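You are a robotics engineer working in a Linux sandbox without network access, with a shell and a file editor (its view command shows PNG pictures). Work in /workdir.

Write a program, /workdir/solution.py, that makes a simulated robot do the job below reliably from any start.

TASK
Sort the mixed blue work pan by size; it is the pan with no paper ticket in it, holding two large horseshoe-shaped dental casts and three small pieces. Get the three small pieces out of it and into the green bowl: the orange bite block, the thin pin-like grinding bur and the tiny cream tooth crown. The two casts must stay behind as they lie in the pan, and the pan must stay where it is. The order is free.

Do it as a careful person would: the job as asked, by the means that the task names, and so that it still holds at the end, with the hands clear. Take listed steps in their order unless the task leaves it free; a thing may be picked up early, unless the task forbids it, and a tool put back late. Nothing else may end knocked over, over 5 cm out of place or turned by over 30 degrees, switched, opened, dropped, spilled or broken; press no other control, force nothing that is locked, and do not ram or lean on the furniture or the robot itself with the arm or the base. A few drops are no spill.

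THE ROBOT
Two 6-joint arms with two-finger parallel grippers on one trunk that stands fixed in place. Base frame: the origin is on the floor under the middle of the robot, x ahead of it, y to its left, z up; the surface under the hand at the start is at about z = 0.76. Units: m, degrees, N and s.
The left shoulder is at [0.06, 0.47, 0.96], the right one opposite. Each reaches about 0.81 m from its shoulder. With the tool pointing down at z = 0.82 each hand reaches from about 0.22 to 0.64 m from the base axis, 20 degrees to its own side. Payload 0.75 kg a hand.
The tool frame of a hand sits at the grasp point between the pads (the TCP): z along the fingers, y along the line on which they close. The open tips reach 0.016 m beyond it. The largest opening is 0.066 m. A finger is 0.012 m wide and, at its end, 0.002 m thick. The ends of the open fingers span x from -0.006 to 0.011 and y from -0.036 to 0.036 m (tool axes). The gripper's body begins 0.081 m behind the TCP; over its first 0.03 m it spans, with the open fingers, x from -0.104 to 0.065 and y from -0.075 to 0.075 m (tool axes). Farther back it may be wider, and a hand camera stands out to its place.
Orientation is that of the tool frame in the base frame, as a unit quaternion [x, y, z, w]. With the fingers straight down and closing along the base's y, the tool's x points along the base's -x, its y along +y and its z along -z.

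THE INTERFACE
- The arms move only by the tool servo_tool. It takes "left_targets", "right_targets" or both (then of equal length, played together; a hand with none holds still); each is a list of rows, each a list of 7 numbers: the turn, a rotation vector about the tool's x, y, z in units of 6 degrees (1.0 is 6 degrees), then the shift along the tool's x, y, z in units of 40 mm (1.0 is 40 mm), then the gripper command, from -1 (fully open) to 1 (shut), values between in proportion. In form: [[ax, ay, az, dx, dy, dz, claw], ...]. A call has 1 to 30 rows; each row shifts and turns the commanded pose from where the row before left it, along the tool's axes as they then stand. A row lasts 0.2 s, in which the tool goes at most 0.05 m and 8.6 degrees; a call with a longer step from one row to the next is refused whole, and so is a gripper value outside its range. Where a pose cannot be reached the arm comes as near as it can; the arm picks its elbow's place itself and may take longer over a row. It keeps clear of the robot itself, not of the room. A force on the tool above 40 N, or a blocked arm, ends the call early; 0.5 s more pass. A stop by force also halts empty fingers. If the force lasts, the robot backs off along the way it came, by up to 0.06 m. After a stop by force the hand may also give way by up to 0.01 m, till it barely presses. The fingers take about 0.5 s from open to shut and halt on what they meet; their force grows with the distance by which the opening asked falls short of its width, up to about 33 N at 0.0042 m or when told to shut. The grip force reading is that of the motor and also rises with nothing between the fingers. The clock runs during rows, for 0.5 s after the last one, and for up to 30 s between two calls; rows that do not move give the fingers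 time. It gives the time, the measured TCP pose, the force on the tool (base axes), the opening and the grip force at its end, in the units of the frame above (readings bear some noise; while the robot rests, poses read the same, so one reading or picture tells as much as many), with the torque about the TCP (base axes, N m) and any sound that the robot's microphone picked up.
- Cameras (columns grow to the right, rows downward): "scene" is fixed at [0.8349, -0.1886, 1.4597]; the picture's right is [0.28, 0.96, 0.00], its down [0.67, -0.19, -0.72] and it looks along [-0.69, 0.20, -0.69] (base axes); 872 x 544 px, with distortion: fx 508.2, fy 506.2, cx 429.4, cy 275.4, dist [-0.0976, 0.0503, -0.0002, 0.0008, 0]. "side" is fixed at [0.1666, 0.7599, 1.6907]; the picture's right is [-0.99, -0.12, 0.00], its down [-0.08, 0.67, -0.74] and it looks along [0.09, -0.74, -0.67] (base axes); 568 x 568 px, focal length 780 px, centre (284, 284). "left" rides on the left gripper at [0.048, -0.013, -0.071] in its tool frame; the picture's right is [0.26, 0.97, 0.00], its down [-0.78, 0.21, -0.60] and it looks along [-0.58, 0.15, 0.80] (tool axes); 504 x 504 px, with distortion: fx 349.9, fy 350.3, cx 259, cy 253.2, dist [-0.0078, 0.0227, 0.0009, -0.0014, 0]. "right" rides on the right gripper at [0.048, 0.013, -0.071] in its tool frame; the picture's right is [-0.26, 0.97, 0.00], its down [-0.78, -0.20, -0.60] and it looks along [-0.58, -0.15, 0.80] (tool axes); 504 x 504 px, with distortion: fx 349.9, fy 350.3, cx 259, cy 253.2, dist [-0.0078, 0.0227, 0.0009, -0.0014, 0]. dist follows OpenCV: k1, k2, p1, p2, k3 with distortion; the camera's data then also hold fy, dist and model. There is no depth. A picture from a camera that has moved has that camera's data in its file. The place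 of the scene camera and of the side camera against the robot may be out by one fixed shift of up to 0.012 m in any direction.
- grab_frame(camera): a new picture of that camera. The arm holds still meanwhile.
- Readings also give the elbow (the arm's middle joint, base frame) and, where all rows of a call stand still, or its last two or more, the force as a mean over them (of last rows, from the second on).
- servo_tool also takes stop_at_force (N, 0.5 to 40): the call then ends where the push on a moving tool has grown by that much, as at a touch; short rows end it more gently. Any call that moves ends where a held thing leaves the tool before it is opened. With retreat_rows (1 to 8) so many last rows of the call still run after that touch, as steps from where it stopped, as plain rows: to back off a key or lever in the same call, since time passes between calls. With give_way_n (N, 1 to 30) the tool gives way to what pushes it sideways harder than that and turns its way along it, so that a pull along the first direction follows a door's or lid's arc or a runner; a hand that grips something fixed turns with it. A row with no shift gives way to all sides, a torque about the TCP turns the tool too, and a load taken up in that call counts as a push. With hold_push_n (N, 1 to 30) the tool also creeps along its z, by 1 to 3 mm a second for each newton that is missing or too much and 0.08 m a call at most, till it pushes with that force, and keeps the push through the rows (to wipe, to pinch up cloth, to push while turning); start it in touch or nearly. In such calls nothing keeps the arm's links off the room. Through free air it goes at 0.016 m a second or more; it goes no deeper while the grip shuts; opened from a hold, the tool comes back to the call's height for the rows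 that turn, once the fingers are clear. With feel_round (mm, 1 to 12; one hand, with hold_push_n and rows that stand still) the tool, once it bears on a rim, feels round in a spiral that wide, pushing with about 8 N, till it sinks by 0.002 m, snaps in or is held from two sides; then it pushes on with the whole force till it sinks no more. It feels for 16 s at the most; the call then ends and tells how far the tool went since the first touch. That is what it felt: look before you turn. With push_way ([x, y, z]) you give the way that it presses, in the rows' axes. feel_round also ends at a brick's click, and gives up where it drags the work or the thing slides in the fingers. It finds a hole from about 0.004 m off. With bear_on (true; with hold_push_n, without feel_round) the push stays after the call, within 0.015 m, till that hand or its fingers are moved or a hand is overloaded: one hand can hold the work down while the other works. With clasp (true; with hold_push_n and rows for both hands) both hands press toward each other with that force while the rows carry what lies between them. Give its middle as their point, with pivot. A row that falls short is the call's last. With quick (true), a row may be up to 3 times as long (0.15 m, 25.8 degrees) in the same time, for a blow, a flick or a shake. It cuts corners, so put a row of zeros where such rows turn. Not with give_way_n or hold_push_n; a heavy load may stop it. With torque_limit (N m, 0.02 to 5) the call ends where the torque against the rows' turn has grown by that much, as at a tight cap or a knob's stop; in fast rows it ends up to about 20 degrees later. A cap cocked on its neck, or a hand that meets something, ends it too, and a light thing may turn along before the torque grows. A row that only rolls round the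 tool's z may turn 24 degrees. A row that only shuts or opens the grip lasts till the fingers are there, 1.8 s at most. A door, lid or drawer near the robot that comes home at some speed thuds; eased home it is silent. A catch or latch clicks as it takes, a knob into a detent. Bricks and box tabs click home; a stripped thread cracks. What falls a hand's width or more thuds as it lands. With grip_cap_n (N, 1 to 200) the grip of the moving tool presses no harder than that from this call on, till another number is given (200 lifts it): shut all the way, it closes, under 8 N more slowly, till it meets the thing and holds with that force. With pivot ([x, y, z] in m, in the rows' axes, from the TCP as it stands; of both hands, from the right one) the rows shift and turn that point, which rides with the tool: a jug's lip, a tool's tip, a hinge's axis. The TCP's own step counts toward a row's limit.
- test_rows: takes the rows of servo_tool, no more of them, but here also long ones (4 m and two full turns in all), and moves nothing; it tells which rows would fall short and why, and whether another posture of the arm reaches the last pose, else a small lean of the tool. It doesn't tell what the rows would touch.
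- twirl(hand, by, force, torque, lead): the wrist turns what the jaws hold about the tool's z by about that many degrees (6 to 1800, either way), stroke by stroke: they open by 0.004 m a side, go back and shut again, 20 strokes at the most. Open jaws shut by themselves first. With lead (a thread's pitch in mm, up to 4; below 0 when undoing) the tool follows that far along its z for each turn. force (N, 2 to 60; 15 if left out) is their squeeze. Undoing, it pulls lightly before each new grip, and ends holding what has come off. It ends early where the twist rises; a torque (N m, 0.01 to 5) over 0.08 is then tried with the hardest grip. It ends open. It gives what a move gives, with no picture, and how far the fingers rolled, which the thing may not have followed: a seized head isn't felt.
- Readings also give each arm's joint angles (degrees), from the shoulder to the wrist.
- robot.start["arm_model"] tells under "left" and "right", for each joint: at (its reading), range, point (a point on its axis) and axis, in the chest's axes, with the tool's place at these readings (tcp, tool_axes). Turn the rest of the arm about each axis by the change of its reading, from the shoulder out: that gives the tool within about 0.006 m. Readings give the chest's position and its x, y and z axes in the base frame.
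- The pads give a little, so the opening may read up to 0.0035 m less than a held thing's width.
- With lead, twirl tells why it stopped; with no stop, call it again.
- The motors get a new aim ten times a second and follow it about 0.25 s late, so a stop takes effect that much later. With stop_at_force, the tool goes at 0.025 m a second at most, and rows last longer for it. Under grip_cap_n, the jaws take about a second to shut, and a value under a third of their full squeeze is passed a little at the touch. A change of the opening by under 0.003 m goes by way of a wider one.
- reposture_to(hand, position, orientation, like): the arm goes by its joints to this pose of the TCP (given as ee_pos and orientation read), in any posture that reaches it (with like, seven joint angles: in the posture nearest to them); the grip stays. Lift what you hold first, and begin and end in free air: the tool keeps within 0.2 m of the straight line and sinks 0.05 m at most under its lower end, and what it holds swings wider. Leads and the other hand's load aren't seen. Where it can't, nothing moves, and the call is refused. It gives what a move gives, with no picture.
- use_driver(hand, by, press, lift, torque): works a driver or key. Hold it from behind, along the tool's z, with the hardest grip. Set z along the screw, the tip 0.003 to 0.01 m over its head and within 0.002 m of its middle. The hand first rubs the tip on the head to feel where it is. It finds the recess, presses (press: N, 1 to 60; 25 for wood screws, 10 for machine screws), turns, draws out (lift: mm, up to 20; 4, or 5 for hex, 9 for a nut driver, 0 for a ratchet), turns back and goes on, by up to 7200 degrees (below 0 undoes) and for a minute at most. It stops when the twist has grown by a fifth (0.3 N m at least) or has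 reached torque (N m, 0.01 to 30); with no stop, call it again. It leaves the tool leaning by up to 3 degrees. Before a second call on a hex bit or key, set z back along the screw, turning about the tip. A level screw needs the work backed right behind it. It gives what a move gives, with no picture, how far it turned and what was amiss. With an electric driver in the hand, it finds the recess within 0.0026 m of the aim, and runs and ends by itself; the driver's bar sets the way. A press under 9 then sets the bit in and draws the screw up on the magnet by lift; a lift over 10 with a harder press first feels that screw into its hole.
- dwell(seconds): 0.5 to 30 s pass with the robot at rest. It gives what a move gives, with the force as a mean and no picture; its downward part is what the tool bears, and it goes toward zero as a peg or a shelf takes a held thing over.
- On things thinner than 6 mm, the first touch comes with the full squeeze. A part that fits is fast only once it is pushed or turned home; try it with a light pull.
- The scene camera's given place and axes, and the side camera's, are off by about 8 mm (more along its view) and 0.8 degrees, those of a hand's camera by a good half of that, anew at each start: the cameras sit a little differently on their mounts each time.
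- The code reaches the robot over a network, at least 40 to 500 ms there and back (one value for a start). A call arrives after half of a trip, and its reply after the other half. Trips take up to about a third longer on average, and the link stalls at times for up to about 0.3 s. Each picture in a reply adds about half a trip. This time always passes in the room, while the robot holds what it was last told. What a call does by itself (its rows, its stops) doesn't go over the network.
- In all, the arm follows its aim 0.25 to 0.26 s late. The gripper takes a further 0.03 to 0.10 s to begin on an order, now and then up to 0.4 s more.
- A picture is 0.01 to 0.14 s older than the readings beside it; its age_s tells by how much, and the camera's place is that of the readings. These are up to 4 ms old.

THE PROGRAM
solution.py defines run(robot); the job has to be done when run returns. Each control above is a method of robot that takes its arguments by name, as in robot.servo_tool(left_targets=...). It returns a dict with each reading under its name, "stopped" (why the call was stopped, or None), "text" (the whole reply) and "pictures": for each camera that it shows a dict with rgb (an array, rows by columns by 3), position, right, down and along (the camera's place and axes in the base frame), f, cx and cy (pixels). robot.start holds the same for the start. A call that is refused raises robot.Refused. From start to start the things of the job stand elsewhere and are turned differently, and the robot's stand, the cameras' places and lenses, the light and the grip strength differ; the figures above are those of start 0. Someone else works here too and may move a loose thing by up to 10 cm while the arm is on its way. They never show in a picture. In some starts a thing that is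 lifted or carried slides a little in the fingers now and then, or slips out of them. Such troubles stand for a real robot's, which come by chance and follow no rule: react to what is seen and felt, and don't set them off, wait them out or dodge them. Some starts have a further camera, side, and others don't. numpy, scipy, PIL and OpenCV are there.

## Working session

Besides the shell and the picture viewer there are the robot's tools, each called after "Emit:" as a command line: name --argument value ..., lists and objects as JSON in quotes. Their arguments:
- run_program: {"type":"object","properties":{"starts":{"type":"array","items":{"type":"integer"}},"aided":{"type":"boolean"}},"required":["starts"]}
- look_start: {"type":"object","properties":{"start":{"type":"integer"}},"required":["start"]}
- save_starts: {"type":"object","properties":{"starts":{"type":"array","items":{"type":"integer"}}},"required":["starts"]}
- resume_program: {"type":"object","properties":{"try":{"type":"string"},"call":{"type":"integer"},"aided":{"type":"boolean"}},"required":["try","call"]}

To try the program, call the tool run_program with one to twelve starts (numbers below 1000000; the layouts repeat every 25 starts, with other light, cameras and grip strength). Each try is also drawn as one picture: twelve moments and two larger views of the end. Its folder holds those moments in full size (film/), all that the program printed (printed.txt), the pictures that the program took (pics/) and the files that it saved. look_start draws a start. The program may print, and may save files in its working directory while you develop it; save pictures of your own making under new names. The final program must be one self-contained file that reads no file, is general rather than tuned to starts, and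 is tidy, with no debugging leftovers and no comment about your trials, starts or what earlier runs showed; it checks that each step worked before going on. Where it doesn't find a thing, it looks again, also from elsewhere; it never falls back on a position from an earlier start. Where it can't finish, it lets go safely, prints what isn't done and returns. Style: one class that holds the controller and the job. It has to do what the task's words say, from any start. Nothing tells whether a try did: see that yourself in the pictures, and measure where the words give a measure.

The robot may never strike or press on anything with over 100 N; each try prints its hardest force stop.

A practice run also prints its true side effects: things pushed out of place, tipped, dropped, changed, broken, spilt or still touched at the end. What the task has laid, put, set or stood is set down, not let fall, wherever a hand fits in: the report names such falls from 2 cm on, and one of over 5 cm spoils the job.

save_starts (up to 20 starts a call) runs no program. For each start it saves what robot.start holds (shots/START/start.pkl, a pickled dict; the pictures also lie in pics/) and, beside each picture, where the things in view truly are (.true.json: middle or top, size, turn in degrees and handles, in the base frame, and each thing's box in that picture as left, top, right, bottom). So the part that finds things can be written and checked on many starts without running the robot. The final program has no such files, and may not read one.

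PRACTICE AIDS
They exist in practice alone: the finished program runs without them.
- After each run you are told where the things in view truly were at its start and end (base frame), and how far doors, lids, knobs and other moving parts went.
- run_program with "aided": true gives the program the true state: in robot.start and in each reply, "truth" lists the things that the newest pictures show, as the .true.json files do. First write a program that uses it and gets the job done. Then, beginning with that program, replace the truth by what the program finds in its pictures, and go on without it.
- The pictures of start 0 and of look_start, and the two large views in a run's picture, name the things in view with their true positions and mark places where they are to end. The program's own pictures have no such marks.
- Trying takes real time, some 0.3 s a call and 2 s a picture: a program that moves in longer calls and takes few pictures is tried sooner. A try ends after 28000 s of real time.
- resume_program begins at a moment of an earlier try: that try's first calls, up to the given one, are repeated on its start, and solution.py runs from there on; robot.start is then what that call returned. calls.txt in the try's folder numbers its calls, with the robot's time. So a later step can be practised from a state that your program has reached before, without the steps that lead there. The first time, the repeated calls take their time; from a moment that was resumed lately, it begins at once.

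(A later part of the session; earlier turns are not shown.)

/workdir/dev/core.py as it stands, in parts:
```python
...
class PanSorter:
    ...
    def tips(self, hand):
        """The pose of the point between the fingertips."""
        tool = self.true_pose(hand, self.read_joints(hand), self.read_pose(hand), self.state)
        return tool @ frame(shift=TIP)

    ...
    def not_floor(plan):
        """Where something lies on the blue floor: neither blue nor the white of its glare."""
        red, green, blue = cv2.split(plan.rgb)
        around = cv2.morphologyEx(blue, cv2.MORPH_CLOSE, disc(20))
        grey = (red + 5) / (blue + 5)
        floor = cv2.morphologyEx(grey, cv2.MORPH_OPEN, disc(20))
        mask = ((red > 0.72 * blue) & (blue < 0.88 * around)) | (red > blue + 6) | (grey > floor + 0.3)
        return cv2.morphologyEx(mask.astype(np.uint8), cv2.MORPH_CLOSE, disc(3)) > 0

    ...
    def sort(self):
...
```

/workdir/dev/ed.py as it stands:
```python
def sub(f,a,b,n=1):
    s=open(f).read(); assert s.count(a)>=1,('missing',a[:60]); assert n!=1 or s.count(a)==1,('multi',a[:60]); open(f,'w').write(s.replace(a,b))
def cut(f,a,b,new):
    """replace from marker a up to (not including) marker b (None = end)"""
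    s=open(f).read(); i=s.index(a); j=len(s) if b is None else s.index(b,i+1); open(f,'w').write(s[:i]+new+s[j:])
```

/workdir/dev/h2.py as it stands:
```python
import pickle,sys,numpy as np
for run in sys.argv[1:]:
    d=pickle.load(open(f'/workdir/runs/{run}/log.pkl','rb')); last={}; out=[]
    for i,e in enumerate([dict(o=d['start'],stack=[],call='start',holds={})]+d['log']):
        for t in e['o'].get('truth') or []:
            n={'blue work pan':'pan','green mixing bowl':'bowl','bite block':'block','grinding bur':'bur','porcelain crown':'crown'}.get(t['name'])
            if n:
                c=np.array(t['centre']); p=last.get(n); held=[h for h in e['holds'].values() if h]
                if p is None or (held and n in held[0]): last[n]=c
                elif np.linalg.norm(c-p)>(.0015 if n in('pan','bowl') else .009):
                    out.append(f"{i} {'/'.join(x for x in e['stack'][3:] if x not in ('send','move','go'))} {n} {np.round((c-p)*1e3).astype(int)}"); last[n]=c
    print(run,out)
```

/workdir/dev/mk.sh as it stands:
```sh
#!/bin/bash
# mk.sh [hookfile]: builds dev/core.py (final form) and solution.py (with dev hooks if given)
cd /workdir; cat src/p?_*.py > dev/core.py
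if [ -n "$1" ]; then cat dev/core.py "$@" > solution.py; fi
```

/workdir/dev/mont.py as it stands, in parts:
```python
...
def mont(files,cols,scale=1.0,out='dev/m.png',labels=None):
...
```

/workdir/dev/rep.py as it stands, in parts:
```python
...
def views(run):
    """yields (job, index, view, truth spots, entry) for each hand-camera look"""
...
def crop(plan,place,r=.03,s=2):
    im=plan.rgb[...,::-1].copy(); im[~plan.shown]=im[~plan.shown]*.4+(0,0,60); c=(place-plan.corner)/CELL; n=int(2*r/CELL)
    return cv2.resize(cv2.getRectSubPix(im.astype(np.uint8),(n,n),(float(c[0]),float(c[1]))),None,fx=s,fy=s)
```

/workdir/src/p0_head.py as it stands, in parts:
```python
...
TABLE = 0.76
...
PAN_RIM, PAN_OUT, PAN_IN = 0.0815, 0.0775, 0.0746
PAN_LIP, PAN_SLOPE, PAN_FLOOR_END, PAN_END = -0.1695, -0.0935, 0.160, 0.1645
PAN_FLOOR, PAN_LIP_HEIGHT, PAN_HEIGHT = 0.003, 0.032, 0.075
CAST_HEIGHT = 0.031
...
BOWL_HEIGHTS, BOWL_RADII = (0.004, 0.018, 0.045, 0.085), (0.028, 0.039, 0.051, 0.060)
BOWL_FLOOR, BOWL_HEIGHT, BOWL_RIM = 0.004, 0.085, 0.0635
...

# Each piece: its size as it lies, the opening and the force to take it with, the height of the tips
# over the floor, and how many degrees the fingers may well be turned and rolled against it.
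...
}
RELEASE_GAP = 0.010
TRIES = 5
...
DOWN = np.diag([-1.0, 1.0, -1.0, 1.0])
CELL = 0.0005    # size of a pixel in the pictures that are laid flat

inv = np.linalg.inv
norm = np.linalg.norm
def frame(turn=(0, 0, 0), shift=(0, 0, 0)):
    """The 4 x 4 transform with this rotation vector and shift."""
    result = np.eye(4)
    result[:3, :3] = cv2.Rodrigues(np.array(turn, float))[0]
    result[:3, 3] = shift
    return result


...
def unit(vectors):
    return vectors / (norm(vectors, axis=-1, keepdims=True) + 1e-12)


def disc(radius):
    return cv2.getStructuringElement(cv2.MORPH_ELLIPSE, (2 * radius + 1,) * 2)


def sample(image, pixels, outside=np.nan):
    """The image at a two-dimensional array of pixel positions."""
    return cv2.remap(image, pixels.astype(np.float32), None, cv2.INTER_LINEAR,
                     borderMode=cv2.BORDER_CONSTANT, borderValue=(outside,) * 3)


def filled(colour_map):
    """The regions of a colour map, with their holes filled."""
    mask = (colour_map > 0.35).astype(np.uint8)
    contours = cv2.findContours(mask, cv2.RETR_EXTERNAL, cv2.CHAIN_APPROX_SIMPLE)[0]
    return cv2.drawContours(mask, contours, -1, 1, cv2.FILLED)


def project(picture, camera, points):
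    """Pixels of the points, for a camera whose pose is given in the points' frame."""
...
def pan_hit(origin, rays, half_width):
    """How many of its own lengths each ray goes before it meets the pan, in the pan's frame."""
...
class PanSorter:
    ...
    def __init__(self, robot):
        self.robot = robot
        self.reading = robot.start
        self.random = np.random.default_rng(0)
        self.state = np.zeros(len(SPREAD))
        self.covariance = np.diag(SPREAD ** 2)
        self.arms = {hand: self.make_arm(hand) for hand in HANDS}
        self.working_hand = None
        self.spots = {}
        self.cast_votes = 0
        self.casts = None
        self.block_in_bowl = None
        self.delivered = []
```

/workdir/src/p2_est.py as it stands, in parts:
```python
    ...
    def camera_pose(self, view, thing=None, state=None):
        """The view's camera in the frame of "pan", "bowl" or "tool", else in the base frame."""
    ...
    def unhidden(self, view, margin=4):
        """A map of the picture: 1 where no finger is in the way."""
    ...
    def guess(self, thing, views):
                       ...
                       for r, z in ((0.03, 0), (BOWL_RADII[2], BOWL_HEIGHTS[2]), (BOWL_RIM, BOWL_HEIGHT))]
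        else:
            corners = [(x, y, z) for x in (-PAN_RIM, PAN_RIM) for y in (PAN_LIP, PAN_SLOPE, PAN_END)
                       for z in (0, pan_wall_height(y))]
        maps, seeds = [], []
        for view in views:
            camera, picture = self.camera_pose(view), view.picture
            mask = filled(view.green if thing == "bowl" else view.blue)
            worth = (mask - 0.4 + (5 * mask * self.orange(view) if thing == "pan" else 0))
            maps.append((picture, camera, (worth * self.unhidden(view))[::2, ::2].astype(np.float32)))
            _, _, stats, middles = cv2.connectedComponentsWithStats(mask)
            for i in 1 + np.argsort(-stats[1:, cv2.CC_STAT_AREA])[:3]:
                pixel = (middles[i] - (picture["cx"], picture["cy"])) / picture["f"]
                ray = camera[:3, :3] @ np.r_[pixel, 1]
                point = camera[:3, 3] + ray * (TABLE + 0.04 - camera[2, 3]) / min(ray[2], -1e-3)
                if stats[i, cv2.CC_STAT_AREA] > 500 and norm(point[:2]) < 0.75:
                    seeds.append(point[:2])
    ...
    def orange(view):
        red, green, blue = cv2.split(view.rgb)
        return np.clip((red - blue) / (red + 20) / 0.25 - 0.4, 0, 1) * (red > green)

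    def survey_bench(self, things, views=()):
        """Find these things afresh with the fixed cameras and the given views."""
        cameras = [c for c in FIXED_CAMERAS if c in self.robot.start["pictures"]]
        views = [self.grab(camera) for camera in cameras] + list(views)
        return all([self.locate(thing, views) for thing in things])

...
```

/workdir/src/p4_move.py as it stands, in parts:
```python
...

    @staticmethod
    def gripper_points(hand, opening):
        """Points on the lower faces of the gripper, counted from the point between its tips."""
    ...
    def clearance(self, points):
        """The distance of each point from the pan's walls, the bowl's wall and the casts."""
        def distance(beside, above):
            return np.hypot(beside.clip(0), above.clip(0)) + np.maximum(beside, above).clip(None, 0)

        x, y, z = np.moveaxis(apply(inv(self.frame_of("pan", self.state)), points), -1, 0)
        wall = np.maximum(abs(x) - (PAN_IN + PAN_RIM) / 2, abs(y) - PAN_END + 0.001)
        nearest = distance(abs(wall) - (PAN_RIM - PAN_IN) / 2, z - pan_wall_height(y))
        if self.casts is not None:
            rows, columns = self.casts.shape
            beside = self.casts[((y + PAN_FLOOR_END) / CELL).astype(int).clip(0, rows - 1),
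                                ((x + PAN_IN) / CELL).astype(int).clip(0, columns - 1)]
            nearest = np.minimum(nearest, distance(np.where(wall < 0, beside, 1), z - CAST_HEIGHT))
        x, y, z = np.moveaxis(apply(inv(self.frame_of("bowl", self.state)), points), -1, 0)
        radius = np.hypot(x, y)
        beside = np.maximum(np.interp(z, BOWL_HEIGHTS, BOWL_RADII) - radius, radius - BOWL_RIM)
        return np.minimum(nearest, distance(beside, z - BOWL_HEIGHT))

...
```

View /workdir/dev/m1.png

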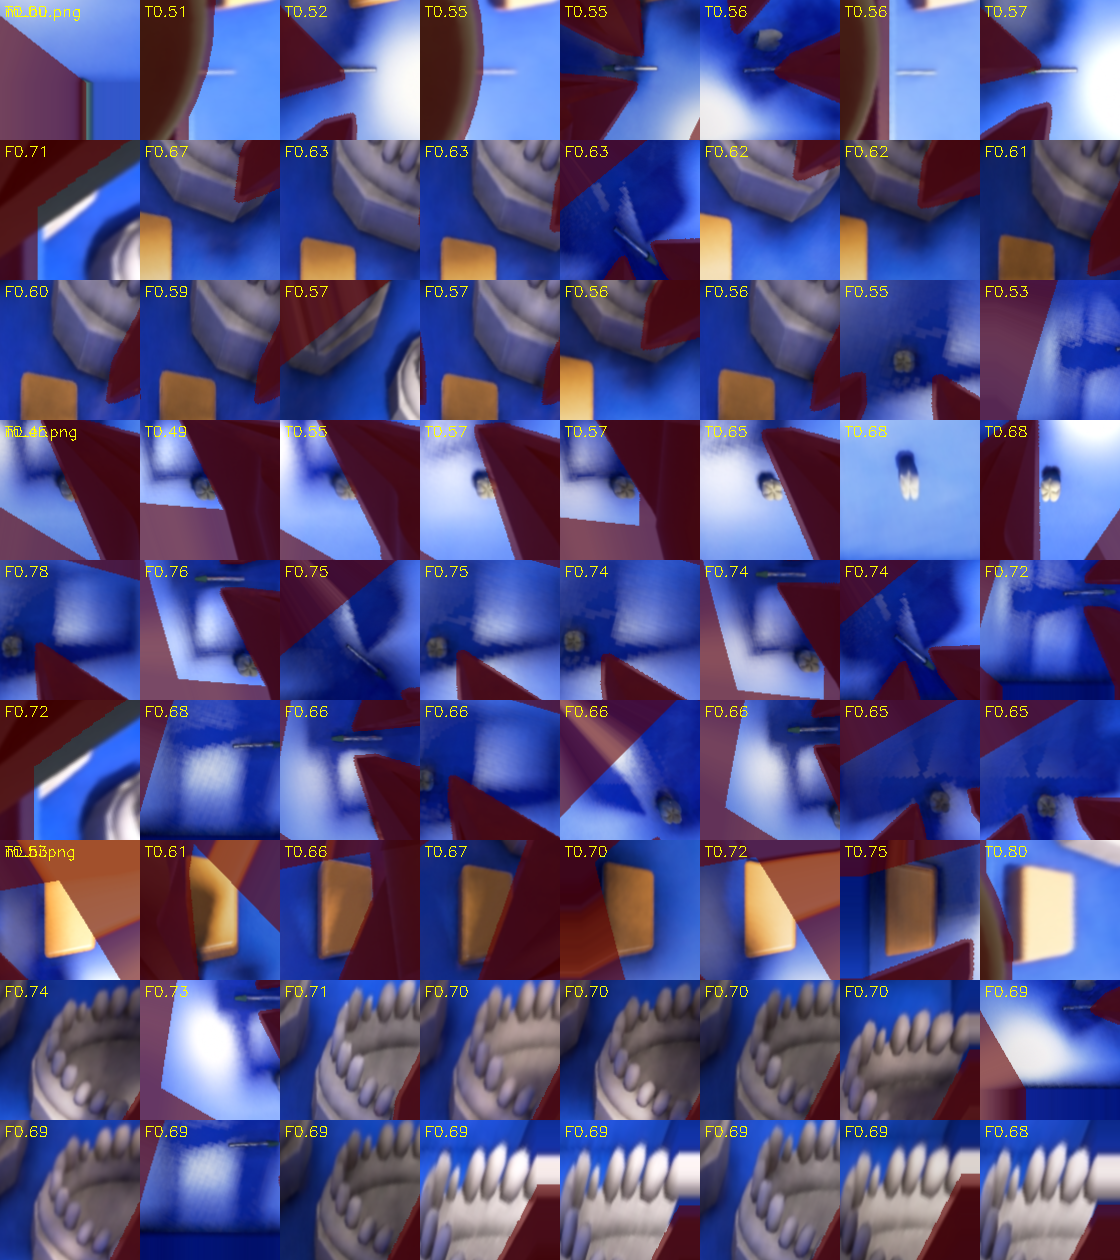

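```bash
cd /workdir; export OMP_NUM_THREADS=1; cp -r src dev/src_v1; cat > src/p3_det.py <<'E'
    # ---- The pieces ----

    def plan_view(self, view, thing, height):
        """The picture laid flat on a level over the floor of the pan or the bowl, with a map of
        where that level is in view."""
        x, y = np.meshgrid(*(np.arange(-half, half, CELL) for half in PLAN_SIZE[thing]))
        points = np.dstack([x, y, 0 * x + height + FLOOR[thing]])
        camera = self.camera_pose(view, thing)
        eye, pixels = camera[:3, 3], project(view.picture, camera, points)
        shown = (sample(self.unhidden(view), pixels, 0) > 0.99) & (unit(points - eye) @ camera[:3, 2] > 0.6)
        if thing == "pan":
            limit = np.array([PAN_IN, PAN_FLOOR_END, 1])
            rays = (points.clip(-limit, limit) - eye).reshape(-1, 3)
            for half_width in (PAN_IN + 0.0005, PAN_RIM):
                shown &= pan_hit(eye, rays, half_width).reshape(x.shape) > 0.999
            shown &= sample(cv2.dilate(cv2.erode(view.green, disc(9)), disc(14)), pixels, 0) < 0.5
            inside = (abs(points) < limit).all(2)
        else:
            inside = np.hypot(x, y) < BOWL_RADII[1]
        rgb = cv2.remap(view.rgb, pixels.astype(np.float32), None, cv2.INTER_LINEAR,
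                        borderMode=cv2.BORDER_REPLICATE)
        return SimpleNamespace(rgb=rgb, shown=shown, inside=inside, places=points[..., :2])

    @staticmethod
    def large_things(plan):
        """A mask for each large patch on the pan's floor that is neither blue nor glare."""
        red, _, blue = cv2.split(plan.rgb)
        around = cv2.morphologyEx(blue, cv2.MORPH_CLOSE, disc(20))
        grey = (red + 5) / (blue + 5)
        mask = (((red > 0.72 * blue) & (blue < 0.88 * around)) | (red > blue + 6)
                | (grey > cv2.morphologyEx(grey, cv2.MORPH_OPEN, disc(20)) + 0.3))
        mask = cv2.morphologyEx(mask.astype(np.uint8), cv2.MORPH_CLOSE, disc(3))
        cores = cv2.morphologyEx(mask * (plan.shown & plan.inside), cv2.MORPH_OPEN, disc(4))
        count, labels, stats, _ = cv2.connectedComponentsWithStats(cores)
        return [labels == i for i in range(1, count) if stats[i, cv2.CC_STAT_AREA] * CELL ** 2 > 3e-4]

    def map_casts(self, view):
        """Add the large pale things in this view to the map of what the fingers must avoid."""
        plan = self.plan_view(view, "pan", CAST_HEIGHT / 2)
        cast = np.zeros_like(plan.shown)
        for patch in self.large_things(plan):
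            if np.median(warmth(plan.rgb[patch])) < 0.2:
                cast |= patch
        self.cast_votes = self.cast_votes + 2.0 * cast - plan.shown
        self.cast_distance = CELL * cv2.distanceTransform((self.cast_votes <= 0).astype(np.uint8), cv2.DIST_L2, 3)

    def outline_scores(self, name, thing, plans, angles):
        """For each angle and every second cell, how well the piece's outline stands out there:
        its probes on the piece are to be greyer or paler than those on the floor beside them."""
        piece, layers = PIECES[name], []
        for plan in plans:
            own = plan.rgb[..., 2 if thing == "pan" else 1]
            other = (plan.rgb.sum(2) - own) / 2
            layers.append(np.where(plan.shown, [0.7 * other - own, 200 * (other + 5) / (own + 5)], np.nan))
        pale, grey = np.min(layers, 0)
        floor = np.minimum(grey, 145)
        if thing == "pan" and name != "bite block":
            for patch in self.large_things(plans[-1]):
                floor[patch] = np.inf
        margin, (rows, columns) = 64, grey.shape
        maps = np.pad([pale, grey, floor], ((0, 0), (margin, margin), (margin, margin)), constant_values=np.nan)

        scores = np.zeros((len(angles), *grey[::2, ::2].shape), np.float32)
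        for score, angle in zip(scores, angles):
            for probe in piece.probes:
                cells = (np.array(probe) @ frame((0, 0, angle))[:2, :2].T / CELL).round().astype(int) + margin
                on, *beside = (maps[:, y:y + rows:2, x:x + columns:2] for x, y in cells)
                contrast = on[1] - 200 * piece.greyness
                for near in beside:
                    step = on[0] - near[0] if name != "bur" else np.maximum(on[0] - near[0], on[1] - near[1])
                    contrast = np.minimum(contrast, np.minimum(step, on[1] - near[2]).clip(-5))
                score += np.nan_to_num(contrast / (abs(contrast) + 12), nan=0.25).clip(-0.3)
        return scores / len(piece.probes)

    def candidates(self, view, name, thing):
        """The places in the pan or the bowl that look most like the piece: each with its angle,
        its merit and whether it also has the piece's own colour."""
        piece = PIECES[name]
        plans = [self.plan_view(view, thing, height) for height in piece.levels]
        angles = np.radians([0] if name == "crown" else np.arange(0, 180, 5))
        scores = self.outline_scores(name, thing, plans, angles)
        places, best = plans[0].places[::2, ::2], scores.max(0) * plans[0].inside[::2, ::2]
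        found = []
        while best.max() > FAINT and len(found) < 8:
            merit = best.max()
            distance = norm(places - places[np.unravel_index(best.argmax(), best.shape)], axis=2)
            best[distance < 0.008 + piece.size[0] / 3] = 0
            weights = (scores[:, distance < 0.008] - merit + 0.1).clip(0) ** 2
            place = weights.sum(0) @ places[distance < 0.008] / weights.sum()
            angle = np.angle(weights.sum(1) @ np.exp(2j * angles)) / 2
            points = place + np.array([probe[0] for probe in piece.probes]) @ frame((0, 0, angle))[:2, :2].T
            colours = sample(plans[-1].rgb, (points[None] + PLAN_SIZE[thing]) / CELL, 0)[0]
            red, green, blue = colours.T
            tinted = {"bur": (green - 0.4 * red - 0.6 * blue)[green > red + 10].max(initial=0) > 4,
                      "crown": np.median(warmth(colours)) < 0.35,
                      "bite block": np.median(warmth(colours)) > 0.17}[name]
            found.append(SimpleNamespace(place=place, angle=angle, merit=merit, tinted=tinted))
        return found

    def sight(self, view, name):
        """Note where the view shows the piece in the pan; False if it does not show it. Where the
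        piece was last seen a faint outline will do, elsewhere it must be beyond doubt."""
        known, rated = self.spots.get(name), []
        for spot in self.candidates(view, name, "pan"):
            if known and norm(spot.place - known.place) < 0.012:
                rated.append((spot.merit + 0.2, spot))
            elif spot.tinted and spot.merit > PIECES[name].sure:
                rated.append((spot.merit, spot))
        if rated:
            self.spots[name] = max(rated, key=lambda pair: pair[0])[1]
        return bool(rated)

E
python - <<'E'
import sys; sys.path.insert(0,'dev')
from ed import *
f='src/p0_head.py'
cut(f,'# Each piece: its size','RELEASE_GAP','''# Each piece: its size as it lies; how it looks (the heights at which its outline is sought, probes
# that pair a point on it with points beside it, its least greyness, the merit of a sure find); the
# force to hold it with and the height of the tips over the floor; and the ways to take it (the
# angle of the fingers to its length, by how much that may vary, the opening, a cost).
PIECES = {
    "bur": SimpleNamespace(
        size=(0.027, 0.0024, 0.003), levels=[0.0015], greyness=0.0, sure=0.6,
        probes=([((x, 0), (x, 0.003), (x, -0.003)) for x in np.linspace(-0.012, 0.012, 13)]
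                + [((0.011 * s, 0), (x * s, 0)) for x in (0.016, 0.0175, 0.02) for s in (-1, 1)]),
        force=200, tips=0.0, opening=0.014, skew=18, roll=3),
    "crown": SimpleNamespace(
        size=(0.010, 0.010, 0.010), levels=[0.002, 0.008], greyness=0.65, sure=0.7,
        probes=[np.outer((0.0028, r), (np.cos(a), np.sin(a)))
                for r in (0.008, 0.0115) for a in np.radians(np.arange(0, 360, 22.5))],
        force=12, tips=0.0025, opening=0.025, skew=None, roll=7),
    "bite block": SimpleNamespace(
        size=(0.050, 0.026, 0.012), levels=[0.002, 0.011], greyness=0.7, sure=0.62,
        probes=([((x, 0.0105 * s), (x, 0.0165 * s)) for x in np.linspace(-0.018, 0.018, 7) for s in (-1, 1)]
                + [((0.019 * s, y), (0.027 * s, y)) for y in np.linspace(-0.009, 0.009, 4) for s in (-1, 1)]),
        force=15, tips=0.0035, opening=0.046, skew=5, roll=7),
}
FAINT = 0.45
''')
sub(f,'''CELL = 0.0005    # size of a pixel in the pictures that are laid flat
''','''
# The pictures that are laid flat: the size of a cell, half their extent and the floor's height.
CELL = 0.0005
PLAN_SIZE = {"pan": np.array([0.085, 0.17]), "bowl": np.array([0.05, 0.05])}
FLOOR = {"pan": PAN_FLOOR, "bowl": BOWL_FLOOR}
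''')
sub(f,'def filled(','''def warmth(rgb):
    """How orange these colours are."""
    red, green, blue = np.moveaxis(rgb, -1, 0)
    return (red - blue) / (red + 20) * (red > green)


def filled(''')
sub(f,'self.casts = None\n        self.block_in_bowl = None','self.cast_distance = None')
f='src/p2_est.py'
cut(f,'    @staticmethod\n    def orange(','    def survey_bench','')
sub(f,'''            worth = (mask - 0.4 + (5 * mask * self.orange(view) if thing == "pan" else 0))''','''            orange = np.clip(4 * warmth(view.rgb) - 0.4, 0, 1)
            worth = mask - 0.4 + 5 * mask * orange * (thing == "pan")''')
f='src/p4_move.py'
sub(f,'''        if self.casts is not None:
            rows, columns = self.casts.shape
            beside = self.casts[((y + PAN_FLOOR_END) / CELL).astype(int).clip(0, rows - 1),
                                ((x + PAN_IN) / CELL).astype(int).clip(0, columns - 1)]''','''        if self.cast_distance is not None:
            rows, columns = self.cast_distance.shape
            beside = self.cast_distance[((y + PLAN_SIZE["pan"][1]) / CELL).astype(int).clip(0, rows - 1),
                                        ((x + PLAN_SIZE["pan"][0]) / CELL).astype(int).clip(0, columns - 1)]''')
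sub('dev/rep.py',"c=(place-plan.corner)/CELL","c=(place-plan.places[0,0])/CELL")
E
dev/mk.sh; rm -r dev/set
cat > dev/d3.py <<'E'
# d3.py <name> <thing> [runs prefix]: evaluates candidates() on logged views
import sys; sys.path.insert(0,'dev')
from rep import *
from mont import mont
import glob,os,time
name,thing=sys.argv[1:3]; first=sys.argv[3] if len(sys.argv)>3 else '005'
runs=[os.path.basename(r) for r in sorted(glob.glob('runs/*')) if os.path.exists(r+'/log.pkl') and os.path.basename(r)[:3]>=first]
T=[];F=[];E=[];t0=time.time();n=0
for run in runs:
    for j,i,v,S,e in views(run):
        if e['holds'][v.camera] or ('check_bowl' in e['stack'])!=(thing=='bowl') or (run=='010_start8' and i>105) or 'bring' in e['stack']: continue
        lab=f"{run[1:3]}s{run[9:]}#{i} z{(j.tips(v.camera)[2,3]-TABLE)*1e3:.0f}"; s=S.get((thing,name)); n+=1
        plan=j.plan_view(v,thing,PIECES[name].levels[-1]); C=j.candidates(v,name,thing)
        vis=s is not None and plan.shown[tuple(((s.place+PLAN_SIZE[thing])/CELL).astype(int)[::-1].clip(0,np.array(plan.shown.shape)-1))]
        t=[c for c in C if s is not None and norm(c.place-s.place)<.012]; search='search_pan' in e['stack'] or thing=='bowl'
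        if vis:
            m=t[0].merit if t else 0; tin=bool(t and t[0].tinted)
            T.append((m-(PIECES[name].sure-FAINT+.3*(not tin))*search,f"{lab} {m:.2f}{'' if tin else '-'}{'S' if search else ''}",crop(plan,s.place,.035,1)))
            if t: E.append((norm(t[0].place-s.place)*1e3,lab))
        for c in C:
            if not any(c is x for x in t) and c.tinted: F.append((c.merit,f"{lab} {c.merit:.2f}{'S' if search else ''}",crop(plan,c.place,.035,1)))
T.sort(key=lambda r:r[0]); F.sort(key=lambda r:-r[0]); E.sort(reverse=True)
print(name,thing,'n',n,'vis',len(T),'time %.2f'%((time.time()-t0)/n)); print(' true low',[r[1] for r in T[:8]]); print(' false',[r[1] for r in F[:8]]); print(' err med %.1f'%E[len(E)//2][0],[(round(float(a),1),b) for a,b in E[:4]])
mont([r[2] for r in T[:8]+F[:8]],8,1,f'dev/m_{name[:2]}.png',['T'+r[1].split()[-1] for r in T[:8]]+['F'+r[1].split()[-1] for r in F[:8]])
E
cat > dev/d3.sh <<'E'
cd /workdir; export OMP_NUM_THREADS=1
(python dev/d3.py bur $@ > /tmp/a 2>&1 &  python dev/d3.py crown $@; python dev/d3.py 'bite block' $@; wait; cat /tmp/a); python dev/mont.py 1 1 dev/m1.png dev/m_bu.png dev/m_cr.png dev/m_bi.png
E
bash dev/d3.sh pan
```

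```text
crown pan n 113 vis 74 time 1.53
 true low ['05s1#39 z10 0.00-', '05s1#62 z46 0.00-', '05s1#64 z20 0.00-', '06s0#78 z48 0.00-', '06s0#83 z24 0.00-', '06s2#72 z21 0.00-', '06s4#49 z9 0.00-', '06s4#73 z47 0.00-']
 false ['06s5#140 z45 0.58', '10s10#97 z104 0.55S', '10s7#94 z104 0.54S', '09s10#11 z107 0.54S', '10s7#11 z110 0.53S', '05s1#39 z10 0.53', '10s6#20 z14 0.53', '06s0#83 z24 0.52']
 err med 1.6 [(5.2, '06s0#18 z42'), (4.3, '06s0#20 z26'), (4.3, '06s2#17 z23'), (4.0, '09s3#14 z50')]
bite block pan n 113 vis 52 time 2.39
 true low ['10s8#104 z107 0.68S', '10s10#22 z13 0.54', '10s8#22 z15 0.59', '10s6#14 z41 0.61', '10s7#14 z45 0.62', '10s8#101 z50 0.67', '10s8#16 z46 0.68', '10s6#83 z106 0.89S']
 false []
 err med 1.1 [(3.0, '10s6#77 z48'), (2.9, '10s7#69 z26'), (2.9, '10s7#63 z47'), (2.8, '10s10#22 z13')]
bur pan n 113 vis 61 time 2.95
 true low ['06s5#156 z106 0.00-S', '05s1#11 z107 0.62S', '06s4#11 z105 0.63S', '10s6#11 z107 0.65S', '10s8#16 z46 0.51-', '10s10#22 z13 0.56-', '06s5#108 z15 0.56-', '06s0#11 z103 0.71S']
 false ['06s5#96 z39 0.50', '06s5#90 z39 0.49', '06s5#102 z39 0.49', '06s5#84 z40 0.48', '06s0#46 z41 0.47', '06s2#15 z46 0.46']
 err med 1.0 [(4.1, '10s7#69 z26'), (3.3, '10s8#16 z46'), (3.1, '10s7#63 z47'), (2.8, '06s0#46 z41')]
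```

View /workdir/dev/m1.png

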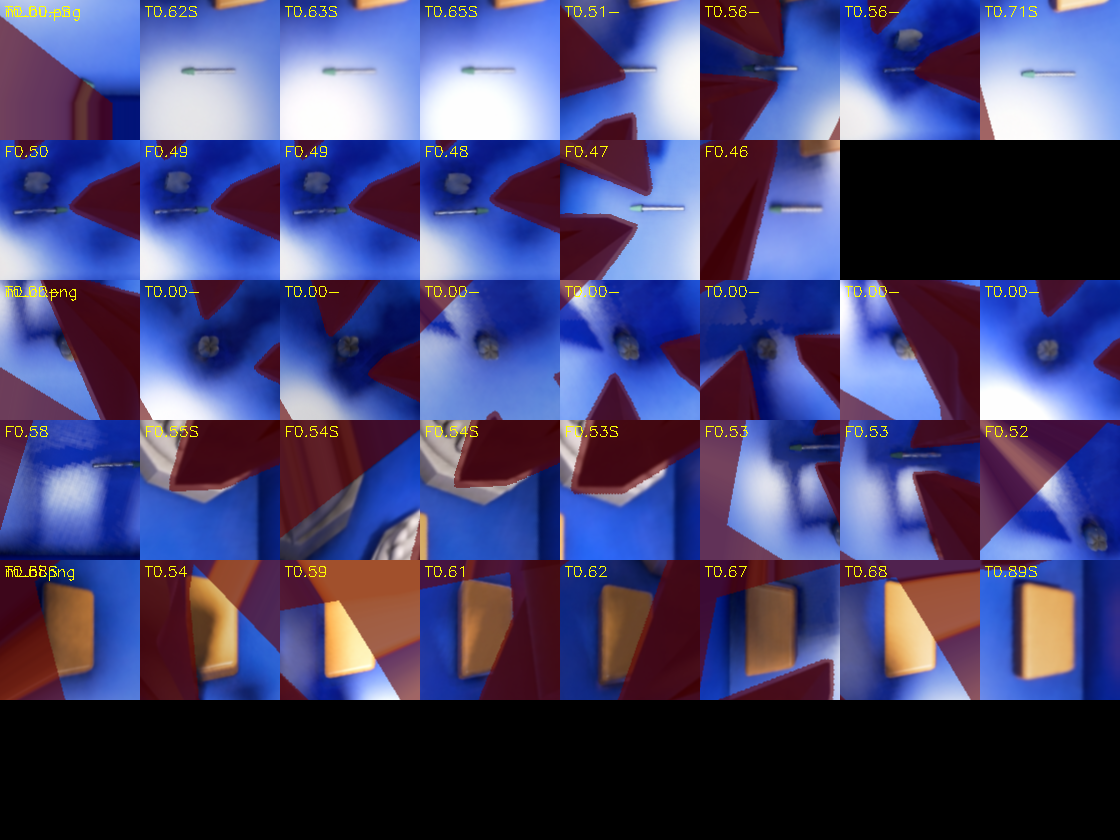

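```bash
cd /workdir; export OMP_NUM_THREADS=1; cat > /tmp/x.py <<'E'
import sys; sys.path.insert(0,'dev')
from rep import *
for j,i,v,S,e in views('005_start1'):
    if i in (62,64):
        s=S['pan','crown']; plans=[j.plan_view(v,'pan',h) for h in PIECES['crown'].levels]
        sc=j.outline_scores('crown','pan',plans,[0]); c=((s.place+PLAN_SIZE['pan'])/CELL/2).astype(int)
        print(sc[0,c[1]-4:c[1]+5,c[0]-4:c[0]+5].max(),[p.sum()*CELL**2 for p in j.large_things(plans[-1])],[(np.round(x.place,3),x.merit) for x in j.candidates(v,'crown','pan')], plans[-1].rgb[2*c[1],2*c[0]-20:2*c[0]+21:5].round())
E
python /tmp/x.py
```

```text
0.39379734 [] [] [[ 23.  43. 118.]
 [ 26.  35.  86.]
 [ 71.  75. 107.]
 [ 50.  52.  75.]
 [ 48.  44.  50.]
 [ 59.  56.  62.]
 [ 15.  20.  82.]
 [  6.  17.  95.]
 [  8.  16.  90.]]
0.19949473 [] [] [[ 15.  33. 100.]
 [ 21.  28.  70.]
 [ 49.  54.  84.]
 [ 43.  44.  62.]
 [ 40.  38.  45.]
 [ 38.  36.  44.]
 [  7.  12.  69.]
 [  4.  10.  78.]
 [  4.  10.  81.]]
```

```bash
cd /workdir; export OMP_NUM_THREADS=1; python - <<'E'
import sys; sys.path.insert(0,'dev')
from ed import *
f='src/p0_head.py'
sub(f,"greyness=0.0, sure=0.6,","sure=0.55,"); sub(f,"greyness=0.65, ",""); sub(f,"greyness=0.7, ","")
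sub(f,"its least greyness, ","")
f='src/p3_det.py'
cut(f,"                contrast = on[1] - 200","                score +=","""                steps = on[:2] - np.array(beside)[:, :2]
                steps = steps.max(1) if name == "bur" else steps[:, 0]
                contrast = np.minimum(steps, on[1] - np.array(beside)[:, 2]).min(0).clip(-5)
""")
sub(f,"""                on, *beside = (maps[:, y:y + rows:2, x:x + columns:2] for x, y in cells)
                steps = on[:2] - np.array(beside)[:, :2]
                steps = steps.max(1) if name == "bur" else steps[:, 0]
                contrast = np.minimum(steps, on[1] - np.array(beside)[:, 2]).min(0).clip(-5)
                score += np.nan_to_num(contrast / (abs(contrast) + 12), nan=0.25).clip(-0.3)
""","""                on, *beside = (maps[:, y:y + rows:2, x:x + columns:2] for x, y in cells)
                paler, greyer, not_floor = np.min([on[[0, 1, 1]] - near for near in beside], 0)
                contrast = np.minimum(np.maximum(paler, greyer) if name == "bur" else paler, not_floor).clip(-5)
                score += np.nan_to_num(contrast / (abs(contrast) + 12), nan=0.25)
""")
sub(f,'''"crown": np.median(warmth(colours)) < 0.35,''','''"crown": np.median(warmth(colours)) < 0.35 and np.median(red - 0.6 * blue) > 0,''')
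E
dev/mk.sh; bash dev/d3.sh pan
```

```text
crown pan n 113 vis 74 time 1.55
 true low ['05s1#39 z10 0.00-', '10s7#20 z13 0.47', '06s4#49 z9 0.52', '06s0#11 z103 0.77S', '06s2#46 z11 0.54', '10s6#11 z107 0.80S', '05s1#11 z107 0.80S', '09s5#11 z106 0.80S']
 false ['10s7#11 z110 0.60S', '06s5#140 z45 0.59', '10s10#97 z104 0.59S', '09s10#11 z107 0.58S', '06s5#35 z26 0.56', '10s7#94 z104 0.55S', '10s7#69 z26 0.54', '09s3#18 z25 0.54']
 err med 1.2 [(5.3, '09s3#18 z25'), (5.0, '06s0#18 z42'), (4.2, '06s2#17 z23'), (4.0, '06s0#20 z26')]
bite block pan n 113 vis 52 time 3.23
 true low ['10s8#104 z107 0.68S', '10s10#22 z13 0.55', '10s8#22 z15 0.59', '10s6#14 z41 0.62', '10s7#14 z45 0.63', '10s8#101 z50 0.70', '10s8#16 z46 0.70', '10s6#11 z107 0.91S']
 false ['10s10#73 z28 0.49', '06s5#37 z25 0.49']
 err med 1.2 [(2.8, '10s7#63 z47'), (2.8, '10s7#69 z26'), (2.8, '10s10#15 z46'), (2.6, '10s7#14 z45')]
bur pan n 113 vis 61 time 3.22
 true low ['06s5#156 z106 0.00-S', '10s8#16 z46 0.51-', '05s1#11 z107 0.62S', '06s4#11 z105 0.63S', '10s6#11 z107 0.65S', '10s10#22 z13 0.56-', '06s5#108 z15 0.56-', '09s3#46 z44 0.57']
 false ['06s5#96 z39 0.50', '06s5#90 z39 0.49', '06s5#102 z39 0.49', '06s5#84 z40 0.48', '06s0#46 z41 0.47', '06s2#15 z46 0.46']
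 err med 1.0 [(4.1, '10s7#69 z26'), (3.3, '10s8#16 z46'), (3.1, '10s7#63 z47'), (2.8, '06s0#46 z41')]
```

```bash
cd /workdir; cp dev/m1.png dev/m2.png; bash dev/d3.sh bowl
```

```text
crown bowl n 33 vis 16 time 0.54
 true low ['06s0#100 z73 0.00-S', '10s10#94 z72 0.00-S', '10s10#130 z70 0.00-S', '10s7#91 z71 0.00-S', '10s7#130 z69 0.00-S', '10s8#90 z69 0.00-S', '06s4#94 z70 0.46-S', '05s1#78 z70 0.64-S']
 false ['06s4#94 z70 0.65S', '06s2#39 z71 0.59S', '06s2#88 z70 0.55S', '06s2#88 z70 0.54S', '06s2#39 z71 0.54S', '09s5#113 z70 0.53S', '06s0#74 z72 0.53S', '05s1#78 z70 0.53S']
 err med 3.0 [(8.9, '06s4#94 z70'), (6.8, '06s5#133 z71'), (6.0, '09s10#122 z71'), (4.9, '09s5#113 z70')]
bite block bowl n 33 vis 27 time 1.15
 true low ['05s1#33 z71 0.00-S', '05s1#57 z70 0.00-S', '05s1#78 z70 0.00-S', '06s0#41 z70 0.00-S', '06s0#74 z72 0.00-S', '06s0#100 z73 0.00-S', '06s2#39 z71 0.00-S', '06s2#64 z71 0.00-S']
 false []
bur bowl n 33 vis 20 time 1.21
 true low ['10s7#130 z69 0.00-S', '06s2#64 z71 0.48-S', '09s10#82 z73 0.48-S', '10s10#130 z70 0.59-S', '05s1#78 z70 0.59-S', '06s0#74 z72 0.62-S', '06s4#68 z69 0.62-S', '05s1#57 z70 0.67-S']
 false ['05s1#57 z70 0.64S', '09s10#82 z73 0.60S', '06s4#68 z69 0.53S', '09s3#41 z74 0.49S', '06s2#88 z70 0.48S', '09s3#74 z69 0.47S', '06s0#41 z70 0.47S', '09s3#118 z73 0.46S']
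 err med 3.8 [(8.0, '09s10#122 z71'), (5.6, '06s4#94 z70'), (5.2, '09s5#113 z70'), (5.1, '06s2#64 z71')]Traceback (most recent call last):
  File "/workdir/dev/d3.py", line 23, in <module>
    print(name,thing,'n',n,'vis',len(T),'time %.2f'%((time.time()-t0)/n)); print(' true low',[r[1] for r in T[:8]]); print(' false',[r[1] for r in F[:8]]); print(' err med %.1f'%E[len(E)//2][0],[(round(float(a),1),b) for a,b in E[:4]])
                                                                                                                                                                                  ~^^^^^^^^^^^
IndexError: list index out of range
```

View /workdir/dev/m1.png

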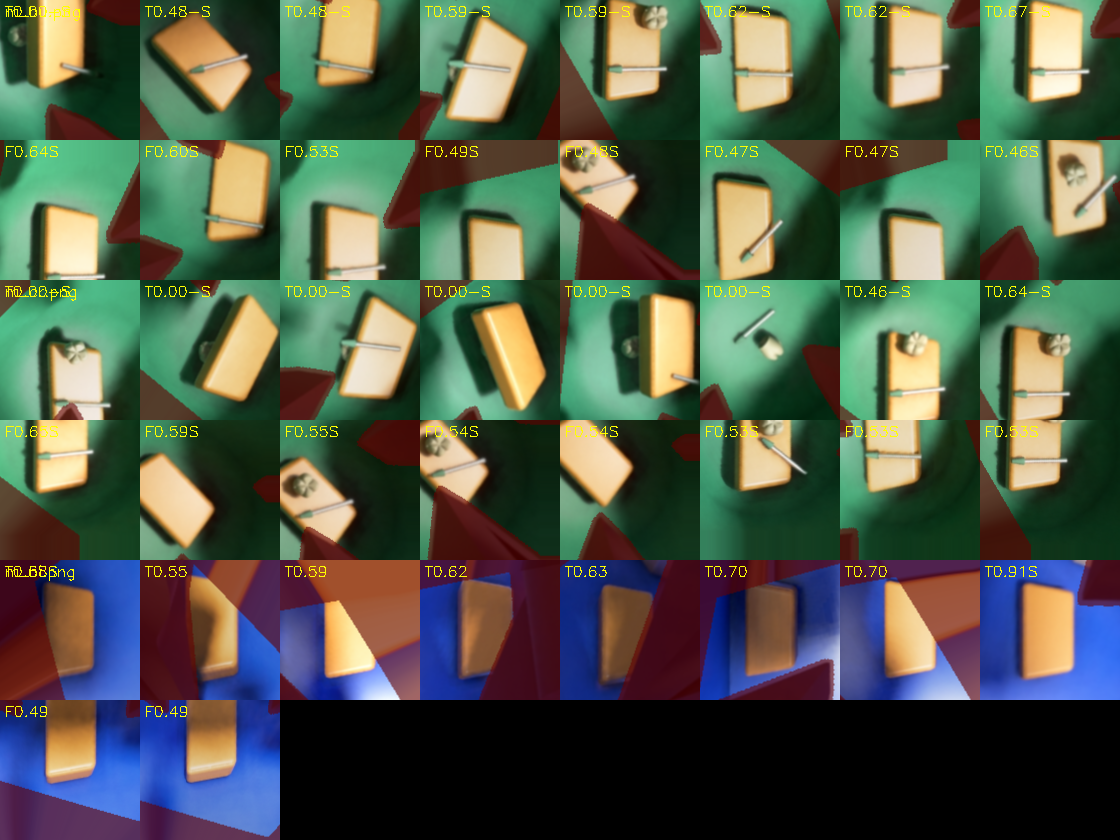

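```bash
cd /workdir; export OMP_NUM_THREADS=1; python - <<'E'
import sys; sys.path.insert(0,'dev')
from ed import *
f='src/p3_det.py'
sub(f,"""            own = plan.rgb[..., 2 if thing == "pan" else 1]
            other = (plan.rgb.sum(2) - own) / 2
            layers.append(np.where(plan.shown, [0.7 * other - own, 200 * (other + 5) / (own + 5)], np.nan))
""","""            red, green, blue = cv2.split(plan.rgb)
            own, other, share = (blue, (red + green) / 2, 0.7) if thing == "pan" else (green, red, 1.0)
            layers.append(np.where(plan.shown, [share * other - own, 200 * (other + 5) / (own + 5)], np.nan))
""")
sub('dev/d3.py',"m-(PIECES[name].sure-FAINT+.3*(not tin))*search","m-(PIECES[name].sure-FAINT+.3*(not tin and thing=='pan'))*search")
sub('dev/d3.py',"        lab=f","        if thing=='bowl' and name!='bite block' and ('bowl','bite block') in S: continue\n        lab=f")
sub('dev/d3.py',"and c.tinted: F","and (c.tinted or thing=='bowl'): F")
E
dev/mk.sh;  bash dev/d3.sh bowl
```

```text
crown bowl n 6 vis 4 time 2.15
 true low ['10s8#90 z69 0.83S', '10s10#62 z70 0.84S', '10s7#59 z72 0.85S', '10s6#73 z69 0.85S']
 false []
 err med 1.1 [(2.2, '10s7#59 z72'), (1.2, '10s6#73 z69'), (1.1, '10s10#62 z70'), (0.9, '10s8#90 z69')]
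bite block bowl n 33 vis 27 time 1.00
 true low ['06s0#100 z73 0.67S', '10s7#130 z69 0.68S', '06s2#88 z70 0.72S', '06s4#68 z69 0.76S', '05s1#57 z70 0.77S', '06s0#41 z70 0.77S', '09s5#83 z68 0.81S', '09s10#122 z71 0.81S']
 false ['06s2#64 z71 0.47S', '09s5#83 z68 0.47S', '10s8#47 z71 0.47S', '06s4#94 z70 0.46S']
 err med 1.1 [(5.1, '10s7#130 z69'), (4.0, '10s7#91 z71'), (2.8, '09s10#122 z71'), (2.1, '09s5#113 z70')]
bur bowl n 6 vis 4 time 2.70
 true low ['10s8#90 z69 0.64S', '10s6#42 z69 0.66S', '10s6#73 z69 0.69S', '10s8#47 z71 0.72S']
 false []
 err med 3.2 [(7.1, '10s6#42 z69'), (3.3, '10s8#90 z69'), (3.2, '10s6#73 z69'), (2.0, '10s8#47 z71')]
```

```bash
cd /workdir; cat runs/0{05,06,09,10}*/trace.txt | grep -o "look .*" | python -c "
import sys,numpy as np
R={'pan':[],'bowl':[]}
for l in sys.stdin:
    d=eval(l[5:])
    for k,(a,b) in d.items():
        if b>=10: R[k].append((round(a/b,2),b))
for k in R: print(k,len(R[k]),sorted(R[k])[:30])
"; grep -v " cr \| mv " runs/010_start8/trace.txt | sed -n '/^ 9[0-9]/,$p' | cut -c1-110 | head -50; python dev/h2.py 010_start8 010_start6
```

```text
pan 106 [(0.46, 26), (0.5, 26), (0.58, 26), (0.62, 29), (0.69, 45), (0.76, 45), (0.77, 62), (0.78, 50), (0.78, 51), (0.79, 42), (0.85, 13), (0.86, 14), (0.87, 52), (0.88, 33), (0.88, 56), (0.9, 10), (0.9, 10), (0.91, 54), (0.91, 64), (0.92, 12), (0.92, 39), (0.92, 39), (0.93, 14), (0.93, 15), (0.93, 15), (0.93, 27), (0.93, 42), (0.94, 49), (0.94, 52), (0.96, 26)]
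bowl 78 [(0.59, 22), (0.61, 28), (0.64, 11), (0.7, 23), (0.76, 25), (0.77, 30), (0.78, 27), (0.78, 32), (0.79, 28), (0.82, 34), (0.86, 14), (0.88, 17), (0.9, 10), (0.91, 11), (0.92, 12), (0.92, 12), (0.93, 14), (0.95, 19), (0.95, 21), (0.95, 21), (0.95, 22), (0.95, 22), (0.96, 24), (0.96, 28), (0.97, 32), (0.97, 35), (0.97, 37), (0.97, 38), (0.98, 41), (0.98, 42)]
 90 145.5   look {'pan': (5, 6), 'bowl': (15, 15)}
 90 145.5 CHECK_BOWL crown left -> True
 90 145.5   plan bite block left [-86.0 -30.0   0.0] cost 15.2 room 2 st 0.954
 90 145.5   plan bite block right [90.0 -5.0 -3.0] cost 0.9 room 11 st 0.914
 95 156.8   look {'pan': (61, 61), 'bowl': (37, 37)}
 95 156.8 BRING right -> None
 97 159.9   look {'pan': (25, 26), 'bowl': (0, 0)}
 97 159.9   sight bite block True [-0.0 -0.4] err [-1.0 -0.4]
 97 159.9 SEARCH_PAN right bite block -> True
 97 159.9   plan bite block right [90.0 -5.0 -3.0] cost 0.8 room 12 st 0.916
101 168.1   look {'pan': (32, 32), 'bowl': (0, 0)}
101 168.1   sight bite block True [-50.8  -2.3] err [-0.8  0.7]
101 168.1 PICK bite block right -> False
104 174.7   look {'pan': (25, 26), 'bowl': (0, 0)}
104 174.7   sight bite block True [-49.6  -4.8] err [ 0.4 -1.8]
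104 174.7 SEARCH_PAN right bite block -> True
104 174.7   plan bite block left [-87.0 -25.0  -6.0] cost 23.4 room -3 st 0.950
104 174.7   plan bite block right [ 90.0 -15.0  -0.0] cost 15.1 room -2 st 0.821
104 174.7   plan bite block right [ 90.0 -15.0  -0.0] cost 15.1 room -2 st 0.821
108 184.0   look {'pan': (36, 39), 'bowl': (0, 0)}
108 184.0   sight bite block True [-49.6  -4.8] err [ 0.4 -1.9]
110 186.4   look {'pan': (34, 45), 'bowl': (0, 0)}
110 186.4   sight bite block True [-59.1  -2.6] err [-9.2  0.1]
110 186.4 TRUTH USED bite block
117 195.3 LOWER right -> False
118 195.3   look {'pan': (33, 42), 'bowl': (0, 0)}
118 195.3   sight bite block True [-64.1  -2.9] err [-15.1  -0.5]
118 195.3 TRUTH USED bite block
123 201.9 LOWER right 0.0 -> True
123 201.9 PICK bite block right -> False
127 209.8   look {'pan': (12, 26), 'bowl': (0, 0)}
127 209.8   sight bite block False False err False
127 209.8 TRUTH USED bite block
127 209.8 SEARCH_PAN right bite block -> True
127 209.8   plan bite block left [-91.0 -25.0  -6.0] cost 26.0 room -5 st 0.952
127 209.8   plan bite block right [ 89.0 -10.0   6.0] cost 15.3 room -2 st 0.869
127 209.8   plan bite block right [ 89.0 -10.0   6.0] cost 15.3 room -2 st 0.869
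130 217.5   look {'pan': (31, 45), 'bowl': (0, 0)}
130 217.5   sight bite block True [-62.8   1.2] err [-11.7   1.8]
130 217.5 TRUTH USED bite block
134 222.9 LOWER right -> False
135 222.9   look {'pan': (18, 29), 'bowl': (0, 0)}
135 222.9   sight bite block True [-62.1   3.5] err [-11.0   4.1]
135 222.9 TRUTH USED bite block
141 230.6 LOWER right 0.0 -> False
142 236.1 GRIP right -> (0.0, 25.6)
142 236.1 PICK bite block right -> False
145 242.5   look {'pan': (13, 26), 'bowl': (0, 0)}
145 242.5   sight bite block False False err False
145 242.5 TRUTH USED bite block
010_start8 ['87 transfer/put/grip crown [ 6 10 -7]', '100 transfer/pick/line_up block [-34  -2   0]', '101 transfer/pick/line_up/look/look/grab block [-17  -1   0]', '106 transfer/pick/line_up bowl [-3  0  0]', '106 transfer/pick/line_up pan [-8 -1  0]', '107 transfer/pick/line_up block [-9  0  0]', '109 transfer/pick/line_up bowl [-5  0  1]', '109 transfer/pick/line_up pan [-8 -2  0]', '111 transfer/pick/line_up/lower/creep/creep block [-14   0   0]', '111 transfer/pick/line_up/lower/creep/creep bowl [-7  1  0]', '111 transfer/pick/line_up/lower/creep/creep bur [-13   1  -2]', '111 transfer/pick/line_up/lower/creep/creep crown [-12   0   1]', '111 transfer/pick/line_up/lower/creep/creep pan [-7 -1  0]', '114 transfer/pick/line_up/lower/creep/creep pan [-2  0  0]', '116 transfer/pick/line_up/lower/creep/creep bowl [-2  1  0]', '119 transfer/pick/lower/creep/creep bowl [-3  0 -1]', '119 transfer/pick/lower/creep/creep pan [-3  0  0]', '138 transfer/pick/lower/creep/creep bowl [-2  0  0]', '138 transfer/pick/lower/creep/creep crown [-9  2 -1]', '138 transfer/pick/lower/creep/creep pan [-2  0  0]', '139 transfer/pick/lower/creep/creep bur [-9  1 -1]']
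010_start6 ['76 transfer/pick/line_up block [50 18  0]']
```

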